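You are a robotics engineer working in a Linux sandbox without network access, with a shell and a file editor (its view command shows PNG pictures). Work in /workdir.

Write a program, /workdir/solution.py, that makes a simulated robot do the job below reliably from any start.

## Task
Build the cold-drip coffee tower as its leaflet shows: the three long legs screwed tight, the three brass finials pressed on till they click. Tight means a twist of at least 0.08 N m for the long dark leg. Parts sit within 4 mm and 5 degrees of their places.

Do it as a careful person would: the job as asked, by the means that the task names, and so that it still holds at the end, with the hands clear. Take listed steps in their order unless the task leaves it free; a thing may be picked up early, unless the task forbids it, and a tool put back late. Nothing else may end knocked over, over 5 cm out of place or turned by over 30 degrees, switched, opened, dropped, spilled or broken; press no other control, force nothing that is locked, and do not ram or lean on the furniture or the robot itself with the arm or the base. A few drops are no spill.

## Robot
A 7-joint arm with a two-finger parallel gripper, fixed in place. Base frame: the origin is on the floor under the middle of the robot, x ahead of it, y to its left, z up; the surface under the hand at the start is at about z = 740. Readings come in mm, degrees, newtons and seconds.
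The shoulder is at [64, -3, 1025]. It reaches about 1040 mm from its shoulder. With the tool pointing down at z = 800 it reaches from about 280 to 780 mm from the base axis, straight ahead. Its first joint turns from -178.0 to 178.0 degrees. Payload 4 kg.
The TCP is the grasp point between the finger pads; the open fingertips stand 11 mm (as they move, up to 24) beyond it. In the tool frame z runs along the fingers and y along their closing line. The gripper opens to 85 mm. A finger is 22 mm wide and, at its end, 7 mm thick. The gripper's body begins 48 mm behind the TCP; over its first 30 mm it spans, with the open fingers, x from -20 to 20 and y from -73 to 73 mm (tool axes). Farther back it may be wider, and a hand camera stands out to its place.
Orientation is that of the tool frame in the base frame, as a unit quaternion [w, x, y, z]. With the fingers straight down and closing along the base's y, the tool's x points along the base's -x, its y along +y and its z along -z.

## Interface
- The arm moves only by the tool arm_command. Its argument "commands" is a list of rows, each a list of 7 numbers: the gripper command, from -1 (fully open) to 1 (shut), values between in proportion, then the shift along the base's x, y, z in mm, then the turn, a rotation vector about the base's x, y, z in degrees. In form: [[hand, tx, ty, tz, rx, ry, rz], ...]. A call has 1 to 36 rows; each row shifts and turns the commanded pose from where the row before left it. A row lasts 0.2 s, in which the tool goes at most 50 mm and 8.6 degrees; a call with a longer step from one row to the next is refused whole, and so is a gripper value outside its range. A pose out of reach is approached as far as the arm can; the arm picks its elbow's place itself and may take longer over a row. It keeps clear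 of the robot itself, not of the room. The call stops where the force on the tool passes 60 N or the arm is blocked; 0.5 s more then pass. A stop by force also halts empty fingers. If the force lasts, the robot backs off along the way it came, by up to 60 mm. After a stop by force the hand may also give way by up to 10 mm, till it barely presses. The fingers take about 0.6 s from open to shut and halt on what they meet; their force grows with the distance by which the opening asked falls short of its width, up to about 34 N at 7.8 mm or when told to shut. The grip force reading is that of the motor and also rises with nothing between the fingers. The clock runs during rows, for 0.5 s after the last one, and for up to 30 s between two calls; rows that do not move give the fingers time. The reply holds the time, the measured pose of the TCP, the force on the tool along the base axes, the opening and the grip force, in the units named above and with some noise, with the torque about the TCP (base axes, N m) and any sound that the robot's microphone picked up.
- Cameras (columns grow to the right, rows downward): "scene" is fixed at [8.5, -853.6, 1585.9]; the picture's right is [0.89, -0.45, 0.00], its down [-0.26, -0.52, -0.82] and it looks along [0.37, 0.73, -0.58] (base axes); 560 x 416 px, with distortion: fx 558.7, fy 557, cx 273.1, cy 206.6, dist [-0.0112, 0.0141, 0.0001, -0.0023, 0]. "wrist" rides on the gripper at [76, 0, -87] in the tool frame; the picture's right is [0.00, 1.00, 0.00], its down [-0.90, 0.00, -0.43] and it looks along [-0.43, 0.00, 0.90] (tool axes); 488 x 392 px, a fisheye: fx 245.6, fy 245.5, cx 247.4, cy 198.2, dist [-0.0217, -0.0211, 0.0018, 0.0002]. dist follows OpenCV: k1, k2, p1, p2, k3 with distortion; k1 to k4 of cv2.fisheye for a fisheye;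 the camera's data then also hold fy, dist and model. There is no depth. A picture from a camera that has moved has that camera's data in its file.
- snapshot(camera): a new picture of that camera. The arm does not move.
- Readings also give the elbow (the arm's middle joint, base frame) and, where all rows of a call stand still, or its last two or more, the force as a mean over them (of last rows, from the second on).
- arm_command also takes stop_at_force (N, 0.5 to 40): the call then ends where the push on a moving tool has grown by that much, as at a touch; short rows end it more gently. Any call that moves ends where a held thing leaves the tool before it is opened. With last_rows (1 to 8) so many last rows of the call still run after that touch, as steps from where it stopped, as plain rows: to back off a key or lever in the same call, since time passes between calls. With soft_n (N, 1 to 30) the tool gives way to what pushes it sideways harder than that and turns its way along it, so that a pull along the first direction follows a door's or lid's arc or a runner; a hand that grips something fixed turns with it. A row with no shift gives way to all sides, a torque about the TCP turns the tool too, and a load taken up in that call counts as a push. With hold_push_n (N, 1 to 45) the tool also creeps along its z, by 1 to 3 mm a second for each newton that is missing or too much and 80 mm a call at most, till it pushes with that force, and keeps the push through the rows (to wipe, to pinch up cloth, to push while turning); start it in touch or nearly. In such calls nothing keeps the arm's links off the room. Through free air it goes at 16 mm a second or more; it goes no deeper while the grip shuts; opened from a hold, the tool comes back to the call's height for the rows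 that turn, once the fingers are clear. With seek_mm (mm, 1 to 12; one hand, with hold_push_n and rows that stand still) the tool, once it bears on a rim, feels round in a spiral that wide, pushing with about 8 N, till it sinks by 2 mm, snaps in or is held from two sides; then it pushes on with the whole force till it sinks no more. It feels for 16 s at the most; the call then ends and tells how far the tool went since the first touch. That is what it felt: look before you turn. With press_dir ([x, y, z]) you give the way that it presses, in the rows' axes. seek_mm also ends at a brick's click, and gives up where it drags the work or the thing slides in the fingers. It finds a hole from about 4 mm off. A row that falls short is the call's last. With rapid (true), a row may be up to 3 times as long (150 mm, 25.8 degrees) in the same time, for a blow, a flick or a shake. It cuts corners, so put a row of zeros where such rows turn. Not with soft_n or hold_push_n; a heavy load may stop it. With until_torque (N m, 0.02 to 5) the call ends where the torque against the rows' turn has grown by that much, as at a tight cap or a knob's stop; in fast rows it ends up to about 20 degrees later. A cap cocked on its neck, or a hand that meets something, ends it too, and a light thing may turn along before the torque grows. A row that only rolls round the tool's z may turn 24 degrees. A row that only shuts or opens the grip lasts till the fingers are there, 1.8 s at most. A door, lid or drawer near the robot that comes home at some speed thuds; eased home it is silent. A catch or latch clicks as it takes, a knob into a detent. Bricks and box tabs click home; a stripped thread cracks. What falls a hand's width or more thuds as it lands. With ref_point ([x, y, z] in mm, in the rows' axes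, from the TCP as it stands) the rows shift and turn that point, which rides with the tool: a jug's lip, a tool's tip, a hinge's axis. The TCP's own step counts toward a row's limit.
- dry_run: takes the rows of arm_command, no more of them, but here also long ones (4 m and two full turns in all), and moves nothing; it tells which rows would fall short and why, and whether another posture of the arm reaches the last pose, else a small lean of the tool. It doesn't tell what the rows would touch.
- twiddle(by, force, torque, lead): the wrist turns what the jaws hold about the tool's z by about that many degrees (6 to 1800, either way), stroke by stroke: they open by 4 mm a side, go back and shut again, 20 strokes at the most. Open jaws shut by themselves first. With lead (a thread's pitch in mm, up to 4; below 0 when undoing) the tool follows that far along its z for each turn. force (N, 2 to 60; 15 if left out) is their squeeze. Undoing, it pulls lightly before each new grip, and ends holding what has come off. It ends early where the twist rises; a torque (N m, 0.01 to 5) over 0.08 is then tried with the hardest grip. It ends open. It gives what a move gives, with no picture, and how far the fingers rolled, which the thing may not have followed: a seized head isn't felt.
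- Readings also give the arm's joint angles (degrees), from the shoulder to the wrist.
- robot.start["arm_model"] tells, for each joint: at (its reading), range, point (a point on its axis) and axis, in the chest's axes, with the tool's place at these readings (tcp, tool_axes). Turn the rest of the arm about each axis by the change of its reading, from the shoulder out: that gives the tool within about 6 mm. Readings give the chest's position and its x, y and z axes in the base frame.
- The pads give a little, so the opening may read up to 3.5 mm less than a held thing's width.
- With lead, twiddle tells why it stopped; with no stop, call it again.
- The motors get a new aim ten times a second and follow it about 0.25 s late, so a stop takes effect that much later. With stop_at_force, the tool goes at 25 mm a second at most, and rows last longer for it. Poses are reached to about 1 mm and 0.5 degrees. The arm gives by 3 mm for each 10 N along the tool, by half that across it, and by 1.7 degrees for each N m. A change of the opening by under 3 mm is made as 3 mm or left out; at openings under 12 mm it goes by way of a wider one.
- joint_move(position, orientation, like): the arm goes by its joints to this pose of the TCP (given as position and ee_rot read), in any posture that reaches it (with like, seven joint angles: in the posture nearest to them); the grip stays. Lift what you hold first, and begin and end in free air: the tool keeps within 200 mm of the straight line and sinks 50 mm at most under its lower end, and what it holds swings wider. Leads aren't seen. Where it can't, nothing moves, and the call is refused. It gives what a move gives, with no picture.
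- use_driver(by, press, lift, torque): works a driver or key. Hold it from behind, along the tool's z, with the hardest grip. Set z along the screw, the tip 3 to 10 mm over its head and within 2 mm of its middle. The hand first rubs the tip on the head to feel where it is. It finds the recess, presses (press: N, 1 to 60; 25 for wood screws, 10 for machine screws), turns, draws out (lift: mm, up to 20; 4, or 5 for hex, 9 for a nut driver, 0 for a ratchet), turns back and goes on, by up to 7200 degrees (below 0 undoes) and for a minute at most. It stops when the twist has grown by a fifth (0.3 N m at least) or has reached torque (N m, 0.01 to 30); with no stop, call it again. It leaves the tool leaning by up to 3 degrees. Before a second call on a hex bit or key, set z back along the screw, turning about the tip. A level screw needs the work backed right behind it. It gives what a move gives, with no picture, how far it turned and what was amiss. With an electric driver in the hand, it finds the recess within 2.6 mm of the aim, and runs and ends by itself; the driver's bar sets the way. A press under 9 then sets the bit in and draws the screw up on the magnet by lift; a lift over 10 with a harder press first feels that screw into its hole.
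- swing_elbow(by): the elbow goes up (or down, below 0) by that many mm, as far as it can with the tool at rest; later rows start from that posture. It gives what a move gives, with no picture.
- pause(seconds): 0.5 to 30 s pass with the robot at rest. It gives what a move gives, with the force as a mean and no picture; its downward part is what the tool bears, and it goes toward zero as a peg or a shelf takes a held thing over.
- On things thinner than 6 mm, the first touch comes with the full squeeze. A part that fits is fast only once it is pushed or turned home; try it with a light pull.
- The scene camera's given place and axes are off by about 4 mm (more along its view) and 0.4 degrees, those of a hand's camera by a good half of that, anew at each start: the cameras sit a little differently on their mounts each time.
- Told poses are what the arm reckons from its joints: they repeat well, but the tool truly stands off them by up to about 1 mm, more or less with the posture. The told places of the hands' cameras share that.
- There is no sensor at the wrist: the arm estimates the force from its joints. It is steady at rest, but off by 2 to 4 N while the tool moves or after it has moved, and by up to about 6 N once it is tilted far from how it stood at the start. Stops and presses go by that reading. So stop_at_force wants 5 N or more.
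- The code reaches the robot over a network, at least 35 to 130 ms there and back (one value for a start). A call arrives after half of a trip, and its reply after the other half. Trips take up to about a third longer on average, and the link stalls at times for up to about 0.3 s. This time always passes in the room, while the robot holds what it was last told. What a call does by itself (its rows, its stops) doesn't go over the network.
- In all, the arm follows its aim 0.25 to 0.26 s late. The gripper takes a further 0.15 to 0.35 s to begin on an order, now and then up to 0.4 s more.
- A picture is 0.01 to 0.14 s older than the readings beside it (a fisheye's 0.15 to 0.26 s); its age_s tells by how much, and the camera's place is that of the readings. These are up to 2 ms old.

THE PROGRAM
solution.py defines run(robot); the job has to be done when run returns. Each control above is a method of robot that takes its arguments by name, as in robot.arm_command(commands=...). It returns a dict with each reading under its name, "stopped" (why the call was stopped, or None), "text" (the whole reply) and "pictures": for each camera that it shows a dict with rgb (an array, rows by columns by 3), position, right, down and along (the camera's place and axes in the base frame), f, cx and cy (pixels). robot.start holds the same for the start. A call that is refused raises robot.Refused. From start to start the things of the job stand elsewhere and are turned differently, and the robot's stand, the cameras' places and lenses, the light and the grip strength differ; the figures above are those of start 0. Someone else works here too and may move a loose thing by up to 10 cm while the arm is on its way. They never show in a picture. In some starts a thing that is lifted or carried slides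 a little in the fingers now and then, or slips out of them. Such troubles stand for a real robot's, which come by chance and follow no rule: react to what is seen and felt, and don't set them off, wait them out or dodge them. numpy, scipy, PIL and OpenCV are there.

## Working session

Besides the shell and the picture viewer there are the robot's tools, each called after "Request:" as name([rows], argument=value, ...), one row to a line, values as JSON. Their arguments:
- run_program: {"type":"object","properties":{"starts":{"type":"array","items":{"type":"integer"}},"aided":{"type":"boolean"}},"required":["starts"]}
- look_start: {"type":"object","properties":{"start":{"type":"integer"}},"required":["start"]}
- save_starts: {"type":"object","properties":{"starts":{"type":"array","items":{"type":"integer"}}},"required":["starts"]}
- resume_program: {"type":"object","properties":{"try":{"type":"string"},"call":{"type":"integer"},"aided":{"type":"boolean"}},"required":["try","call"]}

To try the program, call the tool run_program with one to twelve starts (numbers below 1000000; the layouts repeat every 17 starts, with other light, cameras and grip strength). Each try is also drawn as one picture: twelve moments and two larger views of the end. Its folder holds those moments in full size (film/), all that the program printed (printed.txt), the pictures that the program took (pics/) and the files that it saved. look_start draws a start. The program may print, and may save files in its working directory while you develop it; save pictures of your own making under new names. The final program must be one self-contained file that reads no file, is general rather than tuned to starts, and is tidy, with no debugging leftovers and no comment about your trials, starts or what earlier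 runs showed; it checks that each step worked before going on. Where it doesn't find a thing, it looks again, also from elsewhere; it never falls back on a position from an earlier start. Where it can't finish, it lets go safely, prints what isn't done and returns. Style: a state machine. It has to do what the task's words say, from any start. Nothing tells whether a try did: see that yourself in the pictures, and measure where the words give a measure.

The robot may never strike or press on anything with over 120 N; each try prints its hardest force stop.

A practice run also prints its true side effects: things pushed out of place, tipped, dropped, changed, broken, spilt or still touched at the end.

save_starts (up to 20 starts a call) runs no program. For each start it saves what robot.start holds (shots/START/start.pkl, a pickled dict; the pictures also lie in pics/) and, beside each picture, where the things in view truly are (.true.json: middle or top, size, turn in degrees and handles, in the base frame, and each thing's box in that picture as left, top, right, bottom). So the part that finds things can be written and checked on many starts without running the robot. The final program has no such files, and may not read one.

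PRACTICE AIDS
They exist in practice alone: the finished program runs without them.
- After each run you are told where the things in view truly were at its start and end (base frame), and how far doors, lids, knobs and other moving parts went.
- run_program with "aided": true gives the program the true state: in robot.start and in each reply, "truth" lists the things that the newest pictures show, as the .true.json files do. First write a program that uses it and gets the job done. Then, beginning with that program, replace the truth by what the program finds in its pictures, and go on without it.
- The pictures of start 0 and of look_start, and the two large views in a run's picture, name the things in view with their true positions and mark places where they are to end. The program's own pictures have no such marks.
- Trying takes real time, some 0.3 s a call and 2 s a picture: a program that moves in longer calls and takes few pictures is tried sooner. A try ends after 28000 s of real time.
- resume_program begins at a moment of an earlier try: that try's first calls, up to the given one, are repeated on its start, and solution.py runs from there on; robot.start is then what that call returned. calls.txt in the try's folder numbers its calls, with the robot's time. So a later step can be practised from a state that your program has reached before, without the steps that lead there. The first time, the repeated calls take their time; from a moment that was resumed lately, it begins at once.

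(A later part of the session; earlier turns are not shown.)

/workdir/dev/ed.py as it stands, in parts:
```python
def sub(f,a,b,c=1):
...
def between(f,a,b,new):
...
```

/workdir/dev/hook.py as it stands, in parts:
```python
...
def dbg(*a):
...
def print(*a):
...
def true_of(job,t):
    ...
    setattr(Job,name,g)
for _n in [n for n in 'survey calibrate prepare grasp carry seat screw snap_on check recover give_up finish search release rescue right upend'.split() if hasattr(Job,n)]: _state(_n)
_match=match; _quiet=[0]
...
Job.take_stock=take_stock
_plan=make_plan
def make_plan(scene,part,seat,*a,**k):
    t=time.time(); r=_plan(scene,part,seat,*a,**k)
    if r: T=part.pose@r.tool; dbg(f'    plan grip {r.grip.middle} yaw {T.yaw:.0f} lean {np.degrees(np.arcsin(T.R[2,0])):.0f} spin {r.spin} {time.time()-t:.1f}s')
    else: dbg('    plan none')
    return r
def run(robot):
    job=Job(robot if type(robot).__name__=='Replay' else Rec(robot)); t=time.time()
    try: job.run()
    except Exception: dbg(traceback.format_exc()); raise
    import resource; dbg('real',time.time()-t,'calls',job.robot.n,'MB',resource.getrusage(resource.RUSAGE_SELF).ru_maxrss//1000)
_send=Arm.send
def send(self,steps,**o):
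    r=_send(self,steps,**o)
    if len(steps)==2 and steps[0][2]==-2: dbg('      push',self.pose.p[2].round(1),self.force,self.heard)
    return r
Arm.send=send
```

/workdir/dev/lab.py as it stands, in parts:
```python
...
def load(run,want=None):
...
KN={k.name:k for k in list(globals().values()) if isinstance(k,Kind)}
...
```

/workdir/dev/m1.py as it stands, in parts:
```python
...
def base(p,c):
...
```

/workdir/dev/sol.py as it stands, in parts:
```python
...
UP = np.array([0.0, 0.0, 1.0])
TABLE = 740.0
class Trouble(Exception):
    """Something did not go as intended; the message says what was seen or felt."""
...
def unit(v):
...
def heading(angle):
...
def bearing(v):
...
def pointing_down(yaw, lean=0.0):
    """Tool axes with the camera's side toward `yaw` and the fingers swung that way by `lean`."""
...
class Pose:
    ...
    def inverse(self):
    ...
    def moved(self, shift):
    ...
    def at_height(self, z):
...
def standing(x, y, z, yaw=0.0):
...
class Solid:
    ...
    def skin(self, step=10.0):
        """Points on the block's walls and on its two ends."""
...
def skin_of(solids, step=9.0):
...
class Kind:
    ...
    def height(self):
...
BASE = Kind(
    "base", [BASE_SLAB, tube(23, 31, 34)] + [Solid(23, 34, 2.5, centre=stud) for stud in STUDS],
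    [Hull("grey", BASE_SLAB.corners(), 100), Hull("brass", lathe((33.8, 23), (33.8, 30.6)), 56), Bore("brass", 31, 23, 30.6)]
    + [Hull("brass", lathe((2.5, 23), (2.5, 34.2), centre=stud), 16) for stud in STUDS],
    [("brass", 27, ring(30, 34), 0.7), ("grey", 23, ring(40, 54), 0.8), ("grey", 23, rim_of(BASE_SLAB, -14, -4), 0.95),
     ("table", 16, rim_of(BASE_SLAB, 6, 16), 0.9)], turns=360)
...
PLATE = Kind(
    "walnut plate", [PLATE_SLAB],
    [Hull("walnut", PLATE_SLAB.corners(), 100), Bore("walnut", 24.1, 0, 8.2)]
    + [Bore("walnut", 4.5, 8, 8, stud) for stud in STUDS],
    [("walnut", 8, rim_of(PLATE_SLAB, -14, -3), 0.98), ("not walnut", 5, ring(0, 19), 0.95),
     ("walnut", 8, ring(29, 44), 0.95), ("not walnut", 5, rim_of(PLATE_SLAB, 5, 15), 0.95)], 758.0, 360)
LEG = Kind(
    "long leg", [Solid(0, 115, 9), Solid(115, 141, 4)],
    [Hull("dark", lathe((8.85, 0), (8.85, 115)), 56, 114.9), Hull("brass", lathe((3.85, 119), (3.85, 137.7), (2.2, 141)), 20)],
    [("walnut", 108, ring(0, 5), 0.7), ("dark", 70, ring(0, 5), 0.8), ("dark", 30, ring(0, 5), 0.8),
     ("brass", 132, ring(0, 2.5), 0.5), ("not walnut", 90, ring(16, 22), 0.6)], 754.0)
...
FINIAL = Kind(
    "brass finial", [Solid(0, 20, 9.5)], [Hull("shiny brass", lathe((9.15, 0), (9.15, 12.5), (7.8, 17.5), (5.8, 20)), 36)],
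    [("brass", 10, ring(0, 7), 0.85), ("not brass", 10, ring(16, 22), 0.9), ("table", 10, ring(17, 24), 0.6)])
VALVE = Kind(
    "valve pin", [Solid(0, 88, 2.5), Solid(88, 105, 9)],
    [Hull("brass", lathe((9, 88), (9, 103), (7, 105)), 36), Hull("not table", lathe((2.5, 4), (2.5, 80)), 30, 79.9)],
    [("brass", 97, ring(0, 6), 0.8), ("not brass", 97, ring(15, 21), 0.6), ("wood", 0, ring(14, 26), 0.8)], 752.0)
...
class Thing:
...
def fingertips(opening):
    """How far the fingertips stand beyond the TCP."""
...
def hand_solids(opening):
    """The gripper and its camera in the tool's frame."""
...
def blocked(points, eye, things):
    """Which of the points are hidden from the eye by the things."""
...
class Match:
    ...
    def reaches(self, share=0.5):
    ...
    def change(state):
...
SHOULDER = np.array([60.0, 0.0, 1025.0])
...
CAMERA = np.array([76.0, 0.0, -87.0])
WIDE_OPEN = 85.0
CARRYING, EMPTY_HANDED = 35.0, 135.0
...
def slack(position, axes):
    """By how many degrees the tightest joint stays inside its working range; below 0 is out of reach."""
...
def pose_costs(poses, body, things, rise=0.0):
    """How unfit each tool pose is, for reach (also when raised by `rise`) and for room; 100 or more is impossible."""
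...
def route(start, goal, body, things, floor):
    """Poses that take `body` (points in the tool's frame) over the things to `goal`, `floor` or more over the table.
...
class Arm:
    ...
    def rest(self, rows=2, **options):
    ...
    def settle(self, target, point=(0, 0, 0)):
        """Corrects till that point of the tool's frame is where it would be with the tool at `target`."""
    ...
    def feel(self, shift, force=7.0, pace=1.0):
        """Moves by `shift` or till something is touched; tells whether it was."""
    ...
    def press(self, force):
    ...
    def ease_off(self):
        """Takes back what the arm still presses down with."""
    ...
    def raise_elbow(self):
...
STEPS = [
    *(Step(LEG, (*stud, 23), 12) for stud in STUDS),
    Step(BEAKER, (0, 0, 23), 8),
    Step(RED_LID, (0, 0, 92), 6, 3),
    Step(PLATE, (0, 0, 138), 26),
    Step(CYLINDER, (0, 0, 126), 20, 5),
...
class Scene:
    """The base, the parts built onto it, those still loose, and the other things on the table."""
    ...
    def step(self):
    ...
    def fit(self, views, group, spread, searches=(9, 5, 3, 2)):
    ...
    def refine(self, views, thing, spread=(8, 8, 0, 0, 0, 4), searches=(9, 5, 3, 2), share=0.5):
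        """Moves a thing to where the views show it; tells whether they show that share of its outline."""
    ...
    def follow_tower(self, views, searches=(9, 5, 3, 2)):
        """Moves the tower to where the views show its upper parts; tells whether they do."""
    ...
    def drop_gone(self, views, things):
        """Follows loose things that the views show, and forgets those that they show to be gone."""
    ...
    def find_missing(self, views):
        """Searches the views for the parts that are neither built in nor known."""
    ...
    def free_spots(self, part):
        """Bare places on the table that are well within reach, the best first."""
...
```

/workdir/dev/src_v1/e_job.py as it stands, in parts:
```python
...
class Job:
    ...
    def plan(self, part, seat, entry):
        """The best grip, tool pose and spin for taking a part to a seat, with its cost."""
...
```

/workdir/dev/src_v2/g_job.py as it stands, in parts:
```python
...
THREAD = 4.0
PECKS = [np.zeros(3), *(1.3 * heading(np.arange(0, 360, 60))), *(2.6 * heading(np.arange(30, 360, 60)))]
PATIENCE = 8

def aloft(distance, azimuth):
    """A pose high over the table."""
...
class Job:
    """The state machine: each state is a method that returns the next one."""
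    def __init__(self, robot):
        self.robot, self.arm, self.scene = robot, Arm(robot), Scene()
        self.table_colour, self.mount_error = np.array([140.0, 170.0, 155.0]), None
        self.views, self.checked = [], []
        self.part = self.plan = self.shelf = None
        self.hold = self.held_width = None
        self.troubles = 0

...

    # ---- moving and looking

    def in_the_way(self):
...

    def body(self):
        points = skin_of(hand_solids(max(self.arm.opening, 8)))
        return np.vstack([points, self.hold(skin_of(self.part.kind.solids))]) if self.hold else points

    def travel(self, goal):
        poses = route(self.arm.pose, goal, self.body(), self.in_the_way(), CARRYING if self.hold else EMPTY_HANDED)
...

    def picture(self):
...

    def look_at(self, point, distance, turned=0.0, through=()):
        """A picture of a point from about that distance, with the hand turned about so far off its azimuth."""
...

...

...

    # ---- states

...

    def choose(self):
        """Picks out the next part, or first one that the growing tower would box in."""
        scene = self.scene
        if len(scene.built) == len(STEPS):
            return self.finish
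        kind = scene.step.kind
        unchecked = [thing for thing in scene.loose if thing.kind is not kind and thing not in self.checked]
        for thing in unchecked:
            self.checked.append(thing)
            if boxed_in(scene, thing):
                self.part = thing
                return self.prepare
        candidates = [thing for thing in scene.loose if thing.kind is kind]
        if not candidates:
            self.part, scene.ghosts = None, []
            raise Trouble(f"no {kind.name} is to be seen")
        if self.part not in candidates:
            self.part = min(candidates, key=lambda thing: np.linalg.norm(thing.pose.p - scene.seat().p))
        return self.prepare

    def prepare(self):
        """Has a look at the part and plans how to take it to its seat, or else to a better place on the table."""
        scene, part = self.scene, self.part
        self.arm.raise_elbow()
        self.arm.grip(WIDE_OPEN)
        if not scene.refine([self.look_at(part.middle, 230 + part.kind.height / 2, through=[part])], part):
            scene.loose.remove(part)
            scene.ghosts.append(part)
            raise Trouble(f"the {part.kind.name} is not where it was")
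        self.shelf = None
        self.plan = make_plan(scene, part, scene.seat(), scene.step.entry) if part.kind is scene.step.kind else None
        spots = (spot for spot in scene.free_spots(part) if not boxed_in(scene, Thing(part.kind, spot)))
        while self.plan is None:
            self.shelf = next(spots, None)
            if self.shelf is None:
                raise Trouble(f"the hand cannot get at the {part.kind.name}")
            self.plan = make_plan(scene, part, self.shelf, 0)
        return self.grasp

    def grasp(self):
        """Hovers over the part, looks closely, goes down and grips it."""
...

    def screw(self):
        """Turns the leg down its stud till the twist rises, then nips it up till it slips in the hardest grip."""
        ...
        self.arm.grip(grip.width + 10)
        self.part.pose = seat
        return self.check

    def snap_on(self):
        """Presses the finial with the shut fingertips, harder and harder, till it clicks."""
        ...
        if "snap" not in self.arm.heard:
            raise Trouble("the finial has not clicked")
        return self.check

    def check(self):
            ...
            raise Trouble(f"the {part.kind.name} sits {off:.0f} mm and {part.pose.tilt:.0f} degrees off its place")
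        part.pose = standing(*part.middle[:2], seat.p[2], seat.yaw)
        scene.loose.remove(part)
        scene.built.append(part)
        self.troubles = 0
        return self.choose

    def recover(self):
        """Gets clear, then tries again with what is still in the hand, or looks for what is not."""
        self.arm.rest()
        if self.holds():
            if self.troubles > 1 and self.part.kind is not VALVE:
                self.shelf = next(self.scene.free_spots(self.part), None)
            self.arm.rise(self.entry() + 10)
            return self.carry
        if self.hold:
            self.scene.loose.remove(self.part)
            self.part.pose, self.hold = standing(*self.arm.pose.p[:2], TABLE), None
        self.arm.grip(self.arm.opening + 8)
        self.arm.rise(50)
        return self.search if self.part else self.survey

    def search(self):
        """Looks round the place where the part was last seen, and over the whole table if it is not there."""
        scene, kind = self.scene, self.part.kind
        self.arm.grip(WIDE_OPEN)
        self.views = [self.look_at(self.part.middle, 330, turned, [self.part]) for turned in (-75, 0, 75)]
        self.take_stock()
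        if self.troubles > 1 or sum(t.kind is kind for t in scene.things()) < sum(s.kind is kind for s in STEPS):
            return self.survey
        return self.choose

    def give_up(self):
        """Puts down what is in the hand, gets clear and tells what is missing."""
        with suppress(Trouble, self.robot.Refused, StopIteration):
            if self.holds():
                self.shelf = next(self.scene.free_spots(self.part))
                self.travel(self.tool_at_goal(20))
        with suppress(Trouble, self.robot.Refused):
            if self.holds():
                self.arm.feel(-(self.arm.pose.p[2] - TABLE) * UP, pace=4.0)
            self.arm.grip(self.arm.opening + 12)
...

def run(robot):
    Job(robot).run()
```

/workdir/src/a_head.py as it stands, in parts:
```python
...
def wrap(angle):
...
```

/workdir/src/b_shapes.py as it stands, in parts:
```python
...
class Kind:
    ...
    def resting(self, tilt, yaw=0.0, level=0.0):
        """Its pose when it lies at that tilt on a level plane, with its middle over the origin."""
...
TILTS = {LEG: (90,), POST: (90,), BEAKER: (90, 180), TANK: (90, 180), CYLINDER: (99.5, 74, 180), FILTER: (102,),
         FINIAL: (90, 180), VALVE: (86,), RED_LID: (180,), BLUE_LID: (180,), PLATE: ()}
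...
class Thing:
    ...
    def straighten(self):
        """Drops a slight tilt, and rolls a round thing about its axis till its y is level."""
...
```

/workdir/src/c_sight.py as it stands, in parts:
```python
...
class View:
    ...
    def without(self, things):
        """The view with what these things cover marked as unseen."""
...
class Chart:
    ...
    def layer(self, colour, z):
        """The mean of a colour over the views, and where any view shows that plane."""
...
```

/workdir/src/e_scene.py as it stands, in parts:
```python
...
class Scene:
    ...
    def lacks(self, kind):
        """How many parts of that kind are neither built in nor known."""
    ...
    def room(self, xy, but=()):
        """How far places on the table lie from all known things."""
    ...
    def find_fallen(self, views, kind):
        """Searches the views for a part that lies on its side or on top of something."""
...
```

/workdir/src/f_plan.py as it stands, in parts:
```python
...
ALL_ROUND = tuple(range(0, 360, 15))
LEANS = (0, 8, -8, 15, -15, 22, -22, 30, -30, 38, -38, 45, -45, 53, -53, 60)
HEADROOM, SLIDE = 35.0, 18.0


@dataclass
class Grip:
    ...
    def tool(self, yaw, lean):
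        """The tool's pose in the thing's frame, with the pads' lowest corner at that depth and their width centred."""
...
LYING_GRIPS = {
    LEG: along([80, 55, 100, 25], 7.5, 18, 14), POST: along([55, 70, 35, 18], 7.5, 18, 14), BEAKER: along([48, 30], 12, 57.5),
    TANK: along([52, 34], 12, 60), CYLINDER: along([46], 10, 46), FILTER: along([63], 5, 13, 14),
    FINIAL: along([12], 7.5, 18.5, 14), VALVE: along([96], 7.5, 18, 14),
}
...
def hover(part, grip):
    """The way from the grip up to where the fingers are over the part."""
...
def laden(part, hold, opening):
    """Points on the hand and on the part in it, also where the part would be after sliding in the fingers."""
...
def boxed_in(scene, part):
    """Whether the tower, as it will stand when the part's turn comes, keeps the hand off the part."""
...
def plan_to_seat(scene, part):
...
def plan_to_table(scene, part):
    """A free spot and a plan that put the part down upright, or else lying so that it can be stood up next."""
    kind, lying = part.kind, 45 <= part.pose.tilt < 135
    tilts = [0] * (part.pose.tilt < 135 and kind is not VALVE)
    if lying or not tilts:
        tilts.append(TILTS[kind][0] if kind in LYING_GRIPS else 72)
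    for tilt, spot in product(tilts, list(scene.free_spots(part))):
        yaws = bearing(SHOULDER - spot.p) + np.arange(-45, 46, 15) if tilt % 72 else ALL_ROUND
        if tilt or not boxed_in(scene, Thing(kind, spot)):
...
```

```bash
cd /workdir/dev; cat > /tmp/e3.py <<'EOF'
from ed import *
sub('f_plan.py',"""    kind, lying = part.kind, 45 <= part.pose.tilt < 135
    tilts = [0] * (part.pose.tilt < 135 and kind is not VALVE)
    if lying or not tilts:
        tilts.append(TILTS[kind][0] if kind in LYING_GRIPS else 72)
""","""    kind = part.kind
    tilts = [0] if part.pose.tilt < 135 and kind is not VALVE else []
    if not part.upright:
        tilts.append(TILTS[kind][0] if kind in LYING_GRIPS else TOPPLING)
""")
sub('f_plan.py',"np.arange(-45, 46, 15) if tilt % 72 else ALL_ROUND","np.arange(-45, 46, 15) if tilt in TILTS[kind] else ALL_ROUND")
sub('f_plan.py',"HEADROOM, SLIDE = 35.0, 18.0\n","HEADROOM, SLIDE = 35.0, 18.0\nTOPPLING = 72.0  # a lid let go at this tilt falls right side up\n")
sub('g_job.py','PATIENCE = 8','PATIENCE = 12')
between('g_job.py','        self.views, self.checked = [], []','    # ---- moving and looking','''        self.views, self.checked, self.upset = [], [], set()
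        self.part = self.plan = self.shelf = None
        self.hold = self.held_width = None
        self.felt_home = False
        self.troubles = self.attempts = 0

    def run(self):
        state = self.survey
        while state:
            try:
                state = state()
            except (Trouble, self.robot.Refused) as trouble:
                print(f"trouble with part {len(self.scene.built) + 1}: {trouble}")
                self.troubles += 1
                state = self.recover if self.troubles <= PATIENCE else self.give_up

''')
between('g_job.py','    def body(self):','    def travel(','''    def body(self):
        opening = max(self.arm.opening, 8)
        return laden(self.part, self.hold, opening) if self.hold else skin_of(hand_solids(opening))

''')
between('g_job.py','    def look_at(','    # ---- states','''    def look_at(self, point, distance, turned=0.0, through=(), leaning=0.0):
        """A picture of a point from about that distance, with the hand turned about so far off its azimuth."""
        sight = np.array([-np.sin(np.radians(20)), 0, np.cos(np.radians(20))])
        poses, costs = [], []
        for farther, roll, lean in product((0, 60, 130, 220), range(-150, 151, 15), (0, 12, 25, 40, 55, -15)):
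            axes = pointing_down(bearing(point - SHOULDER) + roll, lean)
            poses.append(Pose(point - axes @ (sight * (distance + farther) + CAMERA), axes))
            costs.append(farther / 40 + abs(roll - turned) / 15 + abs(lean - leaning) / 12)
        body, things = self.body(), self.in_the_way()
        around = point + 14 * heading(np.arange(0, 360, 60))
        for hidden, k in product((0, 3, 6), np.argsort(costs)):
            pose = poses[k]
            if (slack(pose.p, pose.R) > 6 and blocked(around, pose(CAMERA), self.scene.things(through)).sum() <= hidden
                    and pose_costs([pose], body, things)[0] < 4 and route(self.arm.pose, pose, body, things, EMPTY_HANDED)):
                self.travel(pose)
                return self.picture()
        raise Trouble("there is no place to look from")

    def take_stock(self):
        """Brings what is known of the table up to date with the latest views."""
        self.scene.drop_gone(self.views)
        self.scene.find_missing(self.views)
        for kind in self.upset:
            if self.scene.lacks(kind):
                self.scene.find_fallen(self.views, kind)

    # ---- the part in the hand

    def goal(self):
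        """The pose that the part is being taken to."""
        return (self.shelf or self.scene.seat()) @ self.plan.rest

    def entry(self):
        return 0.0 if self.shelf else self.scene.step.entry

    def tool_at_goal(self, above):
        return (self.goal() @ self.hold.inverse()).moved(above * UP)

    def height_over_goal(self):
        return self.arm.pose(self.hold.p)[2] - self.goal().p[2]

    def start_of_seat(self):
        """How far over its seat the part comes to rest by itself."""
        return THREAD if self.scene.step.kind is LEG else 0.0

    def in_seat(self):
        return self.part.kind is self.scene.step.kind and np.linalg.norm(self.part.pose.p - self.scene.seat().p) < 10

    def holds(self):
        return bool(self.hold) and abs(self.arm.opening - self.held_width) < 1.8

    def confirm_hold(self):
        if not self.holds():
            raise Trouble(f"the {self.part.kind.name} has slipped out of the fingers")
        self.part.pose = self.arm.pose @ self.hold

    def fit_hold(self, view, spread, searches):
        """Fits the held part's outline; `spread` is across the pads, toward them and up."""
        pivot = standing(*self.part.pose(self.plan.grip.middle), bearing(self.arm.pose.R[:, 1]) - 90)
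        return self.scene.fit([view], [self.part], spread, searches, pivot)

    def inspect_hold(self):
        """Takes a picture of the part in the fingers, and follows it where it has plainly swung or slid sideways."""
        view, part = self.picture(), self.part
        self.confirm_hold()
        straight, swung = (self.fit_hold(view, spread, (18, 12, 7, 4, 2, 2)) for spread in ((0, 0, 8, 0, 0, 0), (1, 0, 8, 0, 4, 1)))
        if swung.reaches(0.65) and swung.met > 1.3 * straight.met:
            middle = part.pose(self.plan.grip.middle)
            part.pose = (swung.change @ part.pose).moved((middle - swung.change(middle)) * UP)
            self.hold = self.arm.pose.inverse() @ part.pose
        return view.without([part, Thing(part.kind, part.pose.moved(-SLIDE * UP))])

    def lower(self, aside):
        """Takes the part that far to the side of its seat and lowers it till it touches; tells at what height."""
        near = self.entry() + 3
        self.arm.settle(self.tool_at_goal(max(self.height_over_goal(), near)).moved(aside), self.hold.p)
        if not self.arm.feel((near - self.height_over_goal()) * UP):
            self.arm.settle(self.tool_at_goal(near).moved(aside), self.hold.p)
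            self.arm.feel(-(near + 6 - self.start_of_seat()) * UP)
        self.confirm_hold()
        return self.height_over_goal()

    def lift_off(self):
        """Lifts the part over the rim of its seat, even if it has slid far down in the fingers."""
        self.arm.rise(self.entry() + 4 - np.clip(self.height_over_goal() - 30, 0, self.entry()), 4.0)

    def goes_home(self, aside):
        if self.lower(aside) > self.start_of_seat() + 2:
            self.arm.press(10)
            self.confirm_hold()
        if abs(self.height_over_goal() - self.start_of_seat()) <= 2.5:
            return True
        self.arm.ease_off()
        self.lift_off()
        return False

    def clear_part(self):
        """Raises the fingers till they are over the part."""
        self.arm.rise(max(self.part.skin[:, 2].max() + 12 - self.arm.pose(self.body())[:, 2].min(), 10))

''')
between('g_job.py','    def choose(self):','    def screw(self):','''    def choose(self):
        """Picks out the next part, or first one that the growing tower would box in."""
        scene = self.scene
        if len(scene.built) == len(STEPS):
            return self.finish
        kind = scene.step.kind
        for thing in scene.loose:
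            if thing.kind is not kind and thing not in self.checked:
                self.checked.append(thing)
                if not thing.upright or boxed_in(scene, thing):
                    self.part = thing
                    return self.prepare
        candidates = [thing for thing in scene.loose if thing.kind is kind]
        if candidates:
            if self.part not in candidates:
                self.part = min(candidates, key=lambda thing: np.linalg.norm(thing.pose.p - scene.seat().p))
            return self.prepare
        if self.felt_home and self.troubles > 2:
            self.part = Thing(kind, scene.seat())
            scene.loose.append(self.part)
            return self.accept
        self.part, scene.ghosts = None, []
        self.upset.add(kind)
        raise Trouble(f"no {kind.name} is to be seen")

    def examine(self):
        """Has a close look at the part; tells whether it is there."""
        scene, part = self.scene, self.part
        if part.kind in self.upset and not self.in_seat():
            views = [self.look_at(part.middle, 170 + part.kind.height / 2, turned, [part], -15) for turned in (-105, 0, 105)]
            return scene.identify(views, part) > 0.35
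        return scene.refine([self.look_at(part.middle, 230 + part.kind.height / 2, through=[part])], part)

    def prepare(self):
        """Plans how to take the part to its seat, or else to a better place on the table."""
        scene, part = self.scene, self.part
        self.attempts += 1
        if self.attempts > PATIENCE + 4:
            return self.give_up
        self.arm.raise_elbow()
        self.arm.grip(WIDE_OPEN)
        if not self.examine():
            scene.loose.remove(part)
            scene.ghosts.append(part)
            raise Trouble(f"the {part.kind.name} is not where it was")
        self.shelf = self.plan = None
        if part.kind is scene.step.kind and (part.upright or part.kind is VALVE):
            self.plan = plan_to_seat(scene, part)
        if self.plan is None:
            self.shelf, self.plan = plan_to_table(scene, part)
        return self.grasp

    def grasp(self):
        """Hovers over the part, looks closely, goes down and grips it."""
        part, grip = self.part, self.plan.grip
        rise = hover(part, grip)
        self.arm.grip(grip.width + grip.play)
        self.travel((part.pose @ self.plan.tool).moved(rise))
        result = self.scene.fit([self.picture()], [part], (4, 4, 0, 0, 0, 2), (8, 5, 3, 2))
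        if result.reaches():
            part.pose = result.change @ part.pose
        elif result.shown >= 20:
            raise Trouble(f"the {part.kind.name} is not where it was")
        target = part.pose @ self.plan.tool
        self.arm.settle(target.moved(rise))
        if self.arm.feel(target.p - self.arm.pose.p, 9.0, 4.0):
            self.scene.barred.append(target)
            raise Trouble(f"the fingers met something on their way to the {part.kind.name}")
        self.arm.settle(target, (0, 0, fingertips(grip.width)))
        self.arm.grip(grip.width - 5)
        self.arm.rest(1)
        if abs(self.arm.opening - grip.width + 0.3) > 2.5:
            raise Trouble(f"the fingers did not close on the {part.kind.name}")
        hold = self.arm.pose.inverse() @ part.pose
        self.hold, self.held_width = hold.moved((0, -hold(grip.middle)[1], 0)), self.arm.opening
        if part.kind in (LEG, FINIAL) and self.in_seat():
            return self.release
        self.felt_home = False
        self.confirm_hold()
        result = self.fit_hold(self.picture(), (1.5, 0.3, 0, 0, 0, 2), (6, 4, 2, 2))
        if result.reaches(0.65):
            self.hold = self.arm.pose.inverse() @ result.change @ part.pose
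        return self.carry

    def carry(self):
        """Lifts the part, takes it over its seat and measures both."""
        self.arm.rise(20, 4.0)
        if self.part.kind is PLATE and not self.shelf:
            aside = -165 * unit(self.scene.base.pose.R @ np.multiply(self.plan.grip.middle, (1, 1, 0)))
            self.travel(self.tool_at_goal(self.entry() + 70).moved(aside))
            self.find_seat(self.inspect_hold())
        self.travel(self.tool_at_goal(self.entry() + HEADROOM))
        view = self.inspect_hold()
        if self.shelf:
            return self.put_down
        if self.part.kind is not PLATE:
            self.find_seat(view)
        return self.seat

    def find_seat(self, view):
        if not self.scene.follow_tower([view]):
            raise Trouble("the tower is not where it was")

    def put_down(self):
        self.arm.settle(self.tool_at_goal(HEADROOM), self.hold.p)
        self.arm.feel(-(HEADROOM + 12) * UP)
        self.confirm_hold()
        return self.release

    def seat(self):
        """Lowers the part into its seat by feel."""
        self.arm.heard = ""
        return self.release if self.goes_home(PECKS[0]) else self.probe

    def probe(self):
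        """Sets the part on the rim of its seat, to feel how far it has slid down in the fingers."""
        slide = self.lower(6.5 * self.arm.pose.R[:, 1] * (1, 1, 0)) - self.entry()
        self.arm.ease_off()
        if not -4 < slide < 32:
            raise Trouble("the seat is not to be felt where it should be")
        self.hold = self.hold.moved(-slide * UP @ self.arm.pose.R)
        self.arm.rise(3, 4.0)
        self.inspect_hold()
        return self.peck

    def peck(self):
        """Tries the seat again, and then a little to each side."""
        if any(self.goes_home(aside) for aside in PECKS):
            return self.release
        raise Trouble(f"the {self.part.kind.name} does not go into its seat")

    def release(self):
        part = self.part
        self.arm.ease_off()
        part.pose, self.hold = self.arm.pose @ self.hold, None
        self.arm.grip(self.plan.grip.width + 10)
        if self.shelf:
            self.clear_part()
            part.pose = self.goal().moved(-4 * UP)
            return self.search if self.troubles > 1 else self.choose
        self.felt_home = part.kind not in (LEG, FINIAL)
        return {LEG: self.screw, FINIAL: self.snap_on}.get(part.kind, self.check)

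''')
sub('g_job.py','''        self.part.pose = seat
        return self.check

    def snap_on''','''        self.part.pose, self.felt_home = seat, True
        return self.check

    def snap_on''')
sub('g_job.py','''            raise Trouble("the finial has not clicked")
        return self.check''','''            raise Trouble("the finial has not clicked")
        self.felt_home = True
        return self.check''')
between('g_job.py','''        part.pose = standing(*part.middle[:2], seat.p[2], seat.yaw)''','    def give_up','''        part.pose = standing(*part.middle[:2], seat.p[2], seat.yaw)
        return self.accept

    def accept(self):
        self.scene.loose.remove(self.part)
        self.scene.built.append(self.part)
        self.scene.barred, self.part, self.felt_home = [], None, False
        self.troubles = self.attempts = 0
        return self.choose

    def recover(self):
        """Gets clear, then tries again with what is still in the hand, or looks for what is not."""
        scene, part = self.scene, self.part
        self.arm.rest()
        if self.holds():
            if self.troubles > 1 and part.kind is not VALVE and not self.shelf:
                self.shelf = next(scene.free_spots(part), None)
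            self.arm.rise(self.entry() + 10)
            return self.carry
        if self.hold:
            part.pose, self.hold = self.arm.pose @ self.hold, None
            if not self.shelf and np.linalg.norm((part.pose.p - scene.seat().p)[:2]) < 10:
                part.pose = scene.seat().moved(self.start_of_seat() * UP)
            else:
                part.pose = standing(*part.middle[:2], TABLE)
                scene.loose.remove(part)
        if part:
            self.upset.add(part.kind)
        self.arm.grip(self.arm.opening + 8)
        self.arm.rise(50)
        return self.search if part else self.survey

    def search(self):
        """Looks round the place where the part was last seen, and over the whole table if it is not there."""
        self.arm.grip(WIDE_OPEN)
        self.views = [self.look_at(self.part.middle, 330, turned, [self.part]) for turned in (-75, 0, 75)]
        self.take_stock()
        return self.survey if self.troubles > 1 or self.scene.lacks(self.part.kind) else self.choose

''')
sub('g_job.py','''                self.travel(self.tool_at_goal(20))''','''                self.travel(self.tool_at_goal(HEADROOM))''')
sub('hook.py','search release rescue right upend','search release probe peck put_down accept')
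between('/workdir/dev/hook.py','_plan=make_plan','def run(robot)','''_plan=make_plan
def make_plan(scene,part,seat,*a,**k):
    t=time.time(); r=_plan(scene,part,seat,*a,**k)
    if r: T=part.pose@r.tool; E=seat@r.rest@r.tool; dbg(f'    plan grip {r.grip.middle} yaw {T.yaw:.0f} lean {np.degrees(np.arcsin(T.R[2,0])):.0f} -> {seat.p} tilt {r.rest.tilt:.0f} yaw {E.yaw:.0f} lean {np.degrees(np.arcsin(E.R[2,0])):.0f} {time.time()-t:.1f}s')
    else: dbg('    plan none')
    return r
_ident=Scene.identify
def identify(self,views,part):
    q=_quiet[0]; _quiet[0]=1; t=time.time(); m=part.middle
    try: r=_ident(self,views,part)
    finally: _quiet[0]=q
    dbg(f'    identify {part.kind.name} from {m} score {r:.2f} middle {part.middle} tilt {part.pose.tilt:.0f} heading {bearing(part.pose.R[:,2]):.0f} {time.time()-t:.1f}s',true_of(JOB[0],part) if JOB else '')
    return r
Scene.identify=identify
JOB=[]
''')
sub('/workdir/dev/hook.py','t=time.time()\n    try: job.run()','t=time.time(); JOB.append(job)\n    try: job.run()')
EOF
sed -i "s#sub('hook.py'#sub('/workdir/dev/hook.py'#" /tmp/e3.py; PYTHONPATH=. python /tmp/e3.py; ./build.sh; python -m pyflakes sol.py 2>&1 | head; python -c "import sol"
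cat > t9.py <<'EOF'
# plan feasibility on saved scenes
from lab import *
import pickle,sol
def scene_of(k):
    b,loose,others,table=pickle.load(open(f'/workdir/tmp/scene{k}.pkl','rb'))
    sc=Scene(); sc.base=Thing(BASE,b); sc.loose=[Thing(KN[n],p) for n,p in loose]; sc.others=[Thing(KN[n],p) for n,p in others]; sc.table=table
    return sc
class FakeArm:
    def __init__(s): s.pose=aloft(400,0); s.opening=85
    def follow(s,poses,pace=0): s.pose=poses[-1]
class FakeRobot: start={}; Refused=Trouble
lean_of=lambda T:np.degrees(np.arcsin(T.R[2,0]))
if __name__=='__main__':
  for k in map(int,sys.argv[1:]):
    t0=time.time(); sc=scene_of(k); s=f'{k}:'
    job=Job(FakeRobot()); job.arm=FakeArm(); job.scene=sc; job.picture=lambda:None
    def look(tag,*a,**kw):
        global s
        try: job.look_at(*a,**kw)
        except Trouble as e: s+=f' !{tag}'
    for t in sc.loose:
        if t.kind is not LEG and boxed_in(sc,t):
            try: spot,p=plan_to_table(sc,t); t.pose=spot; s+=f' [early {t.kind.name[:7]}]'
            except Trouble: s+=' [early NONE]'
    for i,st in enumerate(STEPS):
        c=[t for t in sc.loose if t.kind is st.kind]; seat=sc.seat()
        if not c: s+=f' [{i} missing]'; sc.built.append(Thing(st.kind,seat)); continue
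        part=min(c,key=lambda t:np.linalg.norm(t.pose.p-seat.p))
        job.arm.opening=85
        look(f'look{i}',part.middle,230+st.kind.height/2,through=[part])
        p=plan_to_seat(sc,part)
        if p is None:
            try:
                spot,p=plan_to_table(sc,part); s+=f' [{i} relay {lean_of(part.pose@p.tool):.0f}]'; part.pose=(spot@p.rest).at_height(TABLE); p=plan_to_seat(sc,part)
            except Trouble: p=None
        if p is None: s+=f' [{i} NONE]'
        else:
            T=part.pose@p.tool; lean=lean_of(T)
            if abs(lean)>1 or p.grip.cost: s+=f' {i}:{lean:.0f}'+('*' if p.grip.cost else '')
            job.part=part; job.hold=p.tool.inverse(); job.plan=p; job.arm.opening=p.grip.width; job.arm.pose=T.moved(20*UP)
            try:
                if st.kind is PLATE:
                    aside = -165 * unit(sc.base.pose.R @ np.multiply(p.grip.middle, (1, 1, 0)))
                    job.travel(job.tool_at_goal(st.entry+70).moved(aside))
                job.travel(job.tool_at_goal(st.entry+HEADROOM))
            except Trouble: s+=f' !carry{i}'
            job.hold=None
        part.pose=seat; job.arm.opening=85
        for tn in (-45,45): look(f'check{i}',part.pose((0,0,part.kind.height)),180,tn,[part])
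        sc.loose.remove(part); sc.built.append(part)
    print(s,f'{time.time()-t0:.0f}s',flush=True)
EOF
(python t9.py 0 1 2 3 4 5 6 7 8 > ../tmp/o1 2>&1 & python t9.py 9 10 11 12 13 14 15 16 > ../tmp/o2 2>&1; wait); cat ../tmp/o1 ../tmp/o2
```

```text
python3.13: No module named pyflakes
0: 3:-8 4:-15 5:8 12:-8 13:-15 14:-15 56s
1: 3:-8 4:-15 6:8 12:-15 13:-8 17:-15 59s
2: 3:-8 4:-15 7:-8 59s
3: [early brass f] [early brass f] 3:-8 4:-15 5:15 8:8 12:8 13:15 16:8 17:15 59s
4: 3:-8 4:-15 7:8 12:-15 13:-8 16:-8 56s
5: 3:-8 4:-15 13:-22 14:-8 17:8 57s
6: 3:-8 4:-15 12:-15 13:-15 57s
7: 3:-8 4:-8 14:-8 16:-8 53s
8: 3:-8 4:15 5:8 12:-15 17:15 54s
9: [early brass f] 0:8 [3 relay 15] 3:-8 4:-8 5:22 6:-8 7:15 8:8 12:15 13:-8 15:8 16:8 17:15 69s
10: 1:8 2:8 3:-8 4:22 7:15 17:15 56s
11: 3:-8 4:15 11:8 12:-15 13:-8 14:-8 17:8 61s
12: 3:-8 4:-8 5:15 8:8 12:22 15:8 16:8 17:15 56s
13: 3:-8 4:-15 13:-15 17:8 57s
14: 3:-8 4:-15 7:22 17:8 56s
15: 3:-8 4:-15 5:8 13:-8 17:15 54s
16: 3:-8 4:-15 5:22 12:-8 13:-8 14:8 17:8 51s
```

```bash
cd /workdir/dev; cat > t20.py <<'EOF'
# re-orientation planning on saved scenes
from t9 import *
rng=np.random.default_rng(int(sys.argv[1]))
for trial in range(int(sys.argv[2])):
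  for i in [int(a) for a in sys.argv[3:]]:
    k=rng.integers(17); sc=scene_of(k)
    for st in STEPS[:i]:
        c=[t for t in sc.loose if t.kind is st.kind]; seat=sc.seat(); part=c[0]; part.pose=seat; sc.loose.remove(part); sc.built.append(part)
    kind=STEPS[i].kind; part=[t for t in sc.loose if t.kind is kind][0]; home=part.pose.p.copy()
    tilts=TILTS[kind] or (0,); tilt=tilts[trial%len(tilts)]
    for _ in range(1000):
        xy=(home+rng.random()*(sc.base.pose.p-home))[:2]+rng.normal(0,70,2); yaw=rng.uniform(0,360)
        part.pose=kind.resting(tilt,yaw,TABLE).moved((*xy,0))
        near=np.linalg.norm(sc.table.xy-xy,axis=-1)<10
        if sc.room(part.skin[:,:2],but=[part]).min()>0 and sc.table.layer('table',TABLE)[0][near].mean()>.5: break
    part.straighten()
    s=f'{k} {kind.name[:14]:14} tilt {tilt} r {np.linalg.norm(xy-SHOULDER[:2]):.0f} rel {wrap(yaw-bearing(SHOULDER-part.middle)):.0f} room {sc.room(part.skin[:,:2],but=[part]).min():.0f}:'; t0=time.time()
    for n in range(4):
        p=plan_to_seat(sc,part) if part.upright or kind is VALVE else None
        if p: s+=f' seat {lean_of(part.pose@p.tool):.0f}'; break
        try: spot,p=plan_to_table(sc,part)
        except Trouble: s+=' FAIL'; break
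        s+=f' [z{p.grip.middle[2]} {lean_of(part.pose@p.tool):.0f}>{lean_of(spot@p.rest@p.tool):.0f} t{p.rest.tilt:.0f}]'
        part.pose=(spot@p.rest).moved(-4*UP)
        if round(p.rest.tilt)==TOPPLING: part.pose=spot
        part.straighten()
    else: s+=' LOOP'
    print(s,f'{time.time()-t0:.0f}s',flush=True)
EOF
(timeout 550 python t20.py 1 6 1 3 4 5 6 7 > ../tmp/o1 2>&1 & timeout 550 python t20.py 2 6 9 13 15 16 17 > ../tmp/o2 2>&1; wait); sort -k2,3 ../tmp/o1 ../tmp/o2
```

```text
1 blue banded ta tilt 180 r 328 rel -40 room 74: [z26 -45>45 t90] [z52 0>0 t90] [z52 0>0 t90] [z52 0>0 t90] LOOP 12s
1 blue banded ta tilt 90 r 637 rel -37 room 14: [z52 0>0 t90] [z52 0>0 t90] [z52 0>0 t90] [z52 0>0 t90] LOOP 8s
16 blue banded ta tilt 180 r 418 rel 148 room 21: [z26 38>-52 t90] [z52 -8>-8 t90] [z52 -8>-8 t90] [z52 -8>-8 t90] LOOP 8s
16 blue banded ta tilt 90 r 362 rel -102 room 50: [z52 30>-60 t0] seat 0 2s
2 blue banded ta tilt 180 r 350 rel 82 room 95: [z26 -53>37 t90] [z52 0>-0 t90] [z52 0>0 t90] [z52 0>0 t90] LOOP 11s
9 blue banded ta tilt 90 r 712 rel -16 room 86: [z52 30>-60 t0] seat 8 3s
0 blue lid       tilt 180 r 353 rel 45 room 5: FAIL 4s
11 blue lid       tilt 180 r 457 rel 144 room 69: [z10.5 53>-55 t72] seat 0 2s
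3 blue lid       tilt 180 r 664 rel -85 room 66: [z10.5 53>-55 t72] seat 0 2s
4 blue lid       tilt 180 r 231 rel -120 room 119: [z10.5 -45>63 t72] seat 0 2s
6 blue lid       tilt 180 r 397 rel 31 room 9: [z10.5 -45>63 t72] seat 0 2s
9 blue lid       tilt 180 r 480 rel 76 room 16: [z10.5 53>-55 t72] seat 8 4s
11 brass finial   tilt 90 r 305 rel -110 room 36: [z12 0>0 t90] [z12 0>0 t90] [z12 0>0 t90] [z12 0>0 t90] LOOP 7s
13 brass finial   tilt 180 r 677 rel -34 room 89: FAIL 7s
2 brass finial   tilt 180 r 508 rel -161 room 5: FAIL 9s
3 brass finial   tilt 180 r 708 rel -137 room 59: FAIL 7s
4 brass finial   tilt 90 r 363 rel -148 room 3: FAIL 3s
4 brass finial   tilt 90 r 550 rel 25 room 4: FAIL 3s
10 filter disc    tilt 102 r 705 rel -44 room 25: FAIL 3s
11 filter disc    tilt 102 r 487 rel -74 room 15: [z63 -15>-15 t102] [z63 0>0 t102] [z63 0>0 t102] [z63 0>0 t102] LOOP 5s
14 filter disc    tilt 102 r 713 rel 75 room 28: [z63 53>-49 t0] seat 0 4s
14 filter disc    tilt 102 r 726 rel -97 room 41: FAIL 2s
4 filter disc    tilt 102 r 738 rel -55 room 18: FAIL 3s
5 filter disc    tilt 102 r 563 rel -86 room 35: [z63 -45>57 t0] seat 0 4s
11 green flanged  tilt 99.5 r 643 rel 94 room 12: [z46 -0>-0 t100] [z46 -0>-0 t100] [z46 -0>-0 t100] [z46 -0>-0 t100] LOOP 5s
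15 green flanged  tilt 74 r 406 rel -168 room 45: [z46 8>-17 t100] [z46 -0>-0 t100] [z46 -0>-0 t100] [z46 -0>-0 t100] LOOP 6s
15 green flanged  tilt 99.5 r 374 rel 47 room 11: [z46 -8>-8 t100] [z46 -0>-0 t100] [z46 -0>-0 t100] [z46 -0>-0 t100] LOOP 5s
4 green flanged  tilt 180 r 346 rel 160 room 19: [z9 -53>27 t100] [z46 -45>54 t0] seat 0 7s
5 green flanged  tilt 180 r 438 rel 27 room 1: [z9 30>-50 t100] [z46 -8>-8 t100] [z46 -0>-0 t100] [z46 -0>-0 t100] LOOP 15s
7 green flanged  tilt 74 r 522 rel 16 room 25: [z46 -15>10 t100] [z46 -0>-0 t100] [z46 -0>-0 t100] [z46 -0>-0 t100] LOOP 5s
16 long leg       tilt 90 r 692 rel -132 room 2: FAIL 10s
2 long leg       tilt 90 r 412 rel 108 room 4: [z55 -45>45 t0] seat 0 3s
7 long leg       tilt 90 r 594 rel 112 room 5: [z25 38>-52 t0] seat 0 2s
8 long leg       tilt 90 r 511 rel 46 room 23: [z55 -30>60 t0] seat 8 2s
8 long leg       tilt 90 r 713 rel 153 room 48: FAIL 6s
9 long leg       tilt 90 r 798 rel 104 room 3: FAIL 4s
0 red banded bea tilt 180 r 326 rel -46 room 7: [z20 -53>37 t90] [z48 -45>45 t0] seat -8 10s
0 red banded bea tilt 90 r 320 rel 179 room 4: FAIL 5s
15 red banded bea tilt 180 r 648 rel 100 room 42: [z20 60>-30 t90] [z30 -22>-22 t90] [z48 30>-60 t0] seat -8 10s
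15 red banded bea tilt 90 r 546 rel -150 room 28: [z48 -30>60 t0] seat -8 5s
6 red banded bea tilt 180 r 505 rel 53 room 4: [z20 60>-30 t90] [z48 0>0 t90] [z48 0>0 t90] [z48 0>0 t90] LOOP 8s
8 red banded bea tilt 90 r 356 rel 76 room 20: [z48 0>0 t90] [z48 0>0 t90] [z48 0>0 t90] [z48 0>0 t90] LOOP 6s
10 red funnel lid tilt 180 r 791 rel 34 room 51: [z10.5 53>-55 t72] seat -15 3s
13 red funnel lid tilt 180 r 666 rel 165 room 4: [z10.5 53>-55 t72] seat -15 3s
16 red funnel lid tilt 180 r 315 rel -35 room 83: [z10.5 -45>63 t72] seat -15 4s
16 red funnel lid tilt 180 r 347 rel -125 room 41: [z10.5 -45>63 t72] seat -15 4s
6 red funnel lid tilt 180 r 462 rel 92 room 6: FAIL 4s
8 red funnel lid tilt 180 r 757 rel 73 room 45: [z10.5 53>-55 t72] seat -15 4s
10 short post     tilt 90 r 587 rel -78 room 3: [z18 -8>-8 t90] [z55 0>0 t90] [z55 0>0 t90] [z55 0>0 t90] LOOP 11s
14 short post     tilt 90 r 500 rel 73 room 54: [z55 -45>45 t0] seat 8 5s
16 short post     tilt 90 r 598 rel -66 room 64: [z55 -45>45 t0] seat 0 4s
16 short post     tilt 90 r 710 rel 64 room 56: [z55 45>-45 t0] seat 0 4s
2 short post     tilt 90 r 320 rel -79 room 44: [z55 -45>45 t0] seat 0 3s
5 short post     tilt 90 r 403 rel 91 room 8: [z18 -8>-8 t90] [z55 45>-45 t0] seat 0 10s
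0 valve pin      tilt 86 r 350 rel 32 room 70: [z96 -8>-8 t86] [z96 -8>-8 t86] [z96 -8>-8 t86] [z96 -8>-8 t86] LOOP 2s
10 valve pin      tilt 86 r 380 rel -11 room 59: [z96 -8>-8 t86] [z96 -0>-0 t86] [z96 -0>-0 t86] [z96 -0>-0 t86] LOOP 2s
4 valve pin      tilt 86 r 199 rel -7 room 18: [z96 -30>-30 t86] [z96 -0>-0 t86] [z96 -0>-0 t86] [z96 -0>-0 t86] LOOP 2s
5 valve pin      tilt 86 r 421 rel -3 room 14: FAIL 2s
7 valve pin      tilt 86 r 273 rel -36 room 48: [z96 -15>-15 t86] [z96 -15>-15 t86] [z96 -15>-15 t86] [z96 -15>-15 t86] LOOP 3s
9 valve pin      tilt 86 r 488 rel 164 room 9: FAIL 2s
13 walnut plate   tilt 0 r 463 rel -81 room 10: seat 0 2s
14 walnut plate   tilt 0 r 449 rel -67 room 9: seat 0 2s
4 walnut plate   tilt 0 r 622 rel 144 room 89: seat 0 2s
5 walnut plate   tilt 0 r 463 rel -145 room 8: seat 0 1s
6 walnut plate   tilt 0 r 561 rel -159 room 11: seat 0 1s
6 walnut plate   tilt 0 r 682 rel -10 room 70: seat -8 2s
```

```bash
cd /workdir/dev; cat > t21.py <<'EOF'
from t9 import *
for lean in (53,45,38,-38,-45,-53):
    print('lean',lean,'  tool yaw rel azimuth:',' '.join(f'{y:4d}' for y in range(0,181,15)))
    for r in (250,320,400,470,550,620,700):
        print(f'   r {r}                        ',' '.join(f'{float(min(slack(SHOULDER*(1,1,0)+(r,0,z),pointing_down(y,lean)) for z in (765,850))):4.0f}' for y in range(0,181,15)))
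EOF
python t21.py; python - <<'EOF'
import pickle
s=pickle.load(open('/workdir/runs/017_start0/rec.pkl','rb'))[2]
for j in s['arm_model']['joints'] if 'joints' in s['arm_model'] else s['arm_model'].items(): print(j)
EOF
```

```text
lean 53   tool yaw rel azimuth:    0   15   30   45   60   75   90  105  120  135  150  165  180
   r 250                          -60  -42  -30  -17  -21  -19  -24  -19  -17  -17  -19  -22  -25
   r 320                          -60  -42  -22  -15  -20  -24  -16  -12  -11  -13  -16  -20  -25
   r 400                          -60  -32  -16  -21  -24  -12   -6   -3   -4   -7  -11  -18  -25
   r 470                          -60  -35  -22  -25  -12   -2    3    5    4    0   -7  -14  -25
   r 550                          -60  -35  -23  -10    2   10   14   16   -0  -22  -27  -31  -32
   r 620                          -60  -33  -11    3   14   21   23   -6  -22  -22  -27  -30  -32
   r 700                          -60  -27    5   20   29   22  -22  -22  -22  -22  -26  -30  -32
lean 45   tool yaw rel azimuth:    0   15   30   45   60   75   90  105  120  135  150  165  180
   r 250                          -60  -42  -30  -18  -22  -17  -23  -18  -16  -17  -19  -22  -25
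   r 320                          -60  -31  -20  -24  -15  -21  -13  -10  -10  -12  -15  -20  -25
   r 400                          -60  -37  -21  -17  -18   -8   -2   -1   -3   -6  -11  -18  -25
   r 470                          -60  -37  -21  -17   -5    4    7    7    4   -1   -7  -16  -25
   r 550                          -60  -34  -14   -0   10   16   18   16    9   -7  -22  -25  -26
   r 620                          -60  -28    1   15   24   27   28    8  -22  -22  -22  -25  -26
   r 700                          -60  -15   17   28   39   24  -18  -22  -22  -22  -22  -25  -26
lean 38   tool yaw rel azimuth:    0   15   30   45   60   75   90  105  120  135  150  165  180
   r 250                          -60  -42  -31  -24  -13  -18  -21  -16  -15  -16  -18  -21  -25
   r 320                          -60  -39  -23  -11  -19  -17  -10   -7   -8  -11  -15  -20  -25
   r 400                          -60  -39  -15  -25  -11   -2    2    2   -1   -5  -11  -18  -25
   r 470                          -60  -36  -20   -7    4   10   11    9    5   -1   -8  -16  -25
   r 550                          -60  -29   -1   13   20   23   21   18   13    5   -7  -22  -25
   r 620                          -60  -16   13   22   34   33   31   15  -22  -22  -22  -22  -25
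   r 700                          -60    1   12   26   40   23   -7  -22  -22  -22  -22  -22  -25
lean -38   tool yaw rel azimuth:    0   15   30   45   60   75   90  105  120  135  150  165  180
   r 250                           30   29   27   24   19   13    6   -2  -10  -19  -31  -42  -60
   r 320                           31   32   34   37   31   25   17    8   -0  -10  -19  -39  -60
   r 400                           20   21   24   29   36   39   31   21   12    3  -15  -39  -60
   r 470                            8    9   14   20   28   37   44   34   24   15   -9  -36  -60
   r 550                          -22  -22   -7    5   17   28   40   41   30   21    4  -29  -60
   r 620                          -22  -22  -22  -22  -22   15   33   47   34   22   13  -16  -60
   r 700                          -22  -22  -22  -22  -22  -22   -7   23   40   26   12    1  -60
lean -45   tool yaw rel azimuth:    0   15   30   45   60   75   90  105  120  135  150  165  180
   r 250                           33   33   33   29   24   17   10    1   -8  -18  -30  -42  -60
   r 320                           23   24   27   31   36   29   20   11    1   -9  -20  -31  -60
   r 400                           11   12   16   22   29   37   33   23   12    2  -14  -37  -60
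   r 470                           -3   -1    4   12   21   31   42   35   24   13  -11  -37  -60
   r 550                          -26  -25  -22   -7    9   22   36   46   36   25   -5  -34  -60
   r 620                          -26  -25  -22  -22  -22    8   28   44   38   27    5  -28  -60
   r 700                          -26  -25  -22  -22  -22  -22  -18   24   42   28   17  -15  -60
lean -53   tool yaw rel azimuth:    0   15   30   45   60   75   90  105  120  135  150  165  180
   r 250                           25   26   28   32   28   21   13    4   -6  -17  -30  -42  -60
   r 320                           15   16   19   24   30   32   23   13    2  -10  -22  -42  -60
   r 400                            1    3    7   14   22   31   36   24   13    1  -11  -32  -60
   r 470                          -17  -14   -7    3   13   24   36   36   23   11  -11  -35  -60
   r 550                          -32  -31  -27  -22   -0   16   30   43   38   19   -8  -35  -60
   r 620                          -32  -30  -27  -22  -22   -6   23   39   44   25   -4  -33  -60
   r 700                          -32  -30  -26  -22  -22  -22  -22   22   44   33    6  -27  -60
('at', [56.62, 14.34, -1.84, 101.35, 0.52, 64.29, 121.36])
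('range', [[-175.0, 175.0], [-126.0, 126.0], [-175.0, 175.0], [2.0, 145.0], [-175.0, 175.0], [-117.0, 117.0], [-175.0, 175.0]])
('point', [[60.0, 0.0, -128.4], [64.5, -3.0, 0.0], [98.5, 37.0, 203.8], [121.7, 83.9, 407.7], [214.1, 247.6, 317.4], [263.7, 329.2, 271.5], [263.6, 329.3, 104.1]])
('axis', [[0.0, 0.0, 1.0], [-0.835, 0.5502, 0.0], [-0.1363, -0.2068, -0.9689], [-0.8517, 0.5241, 0.0079], [-0.4694, -0.7694, 0.4333], [-0.8537, 0.5207, -0.0002], [-0.0005, -0.0003, 1.0]])
('slides', [False, False, False, False, False, False, False])
('tcp', [263.7, 329.3, -38.0])
('tool_axes', [[-1.0, 0.0003, -0.0005], [0.0003, 1.0, 0.0003], [0.0005, 0.0003, -1.0]])
```

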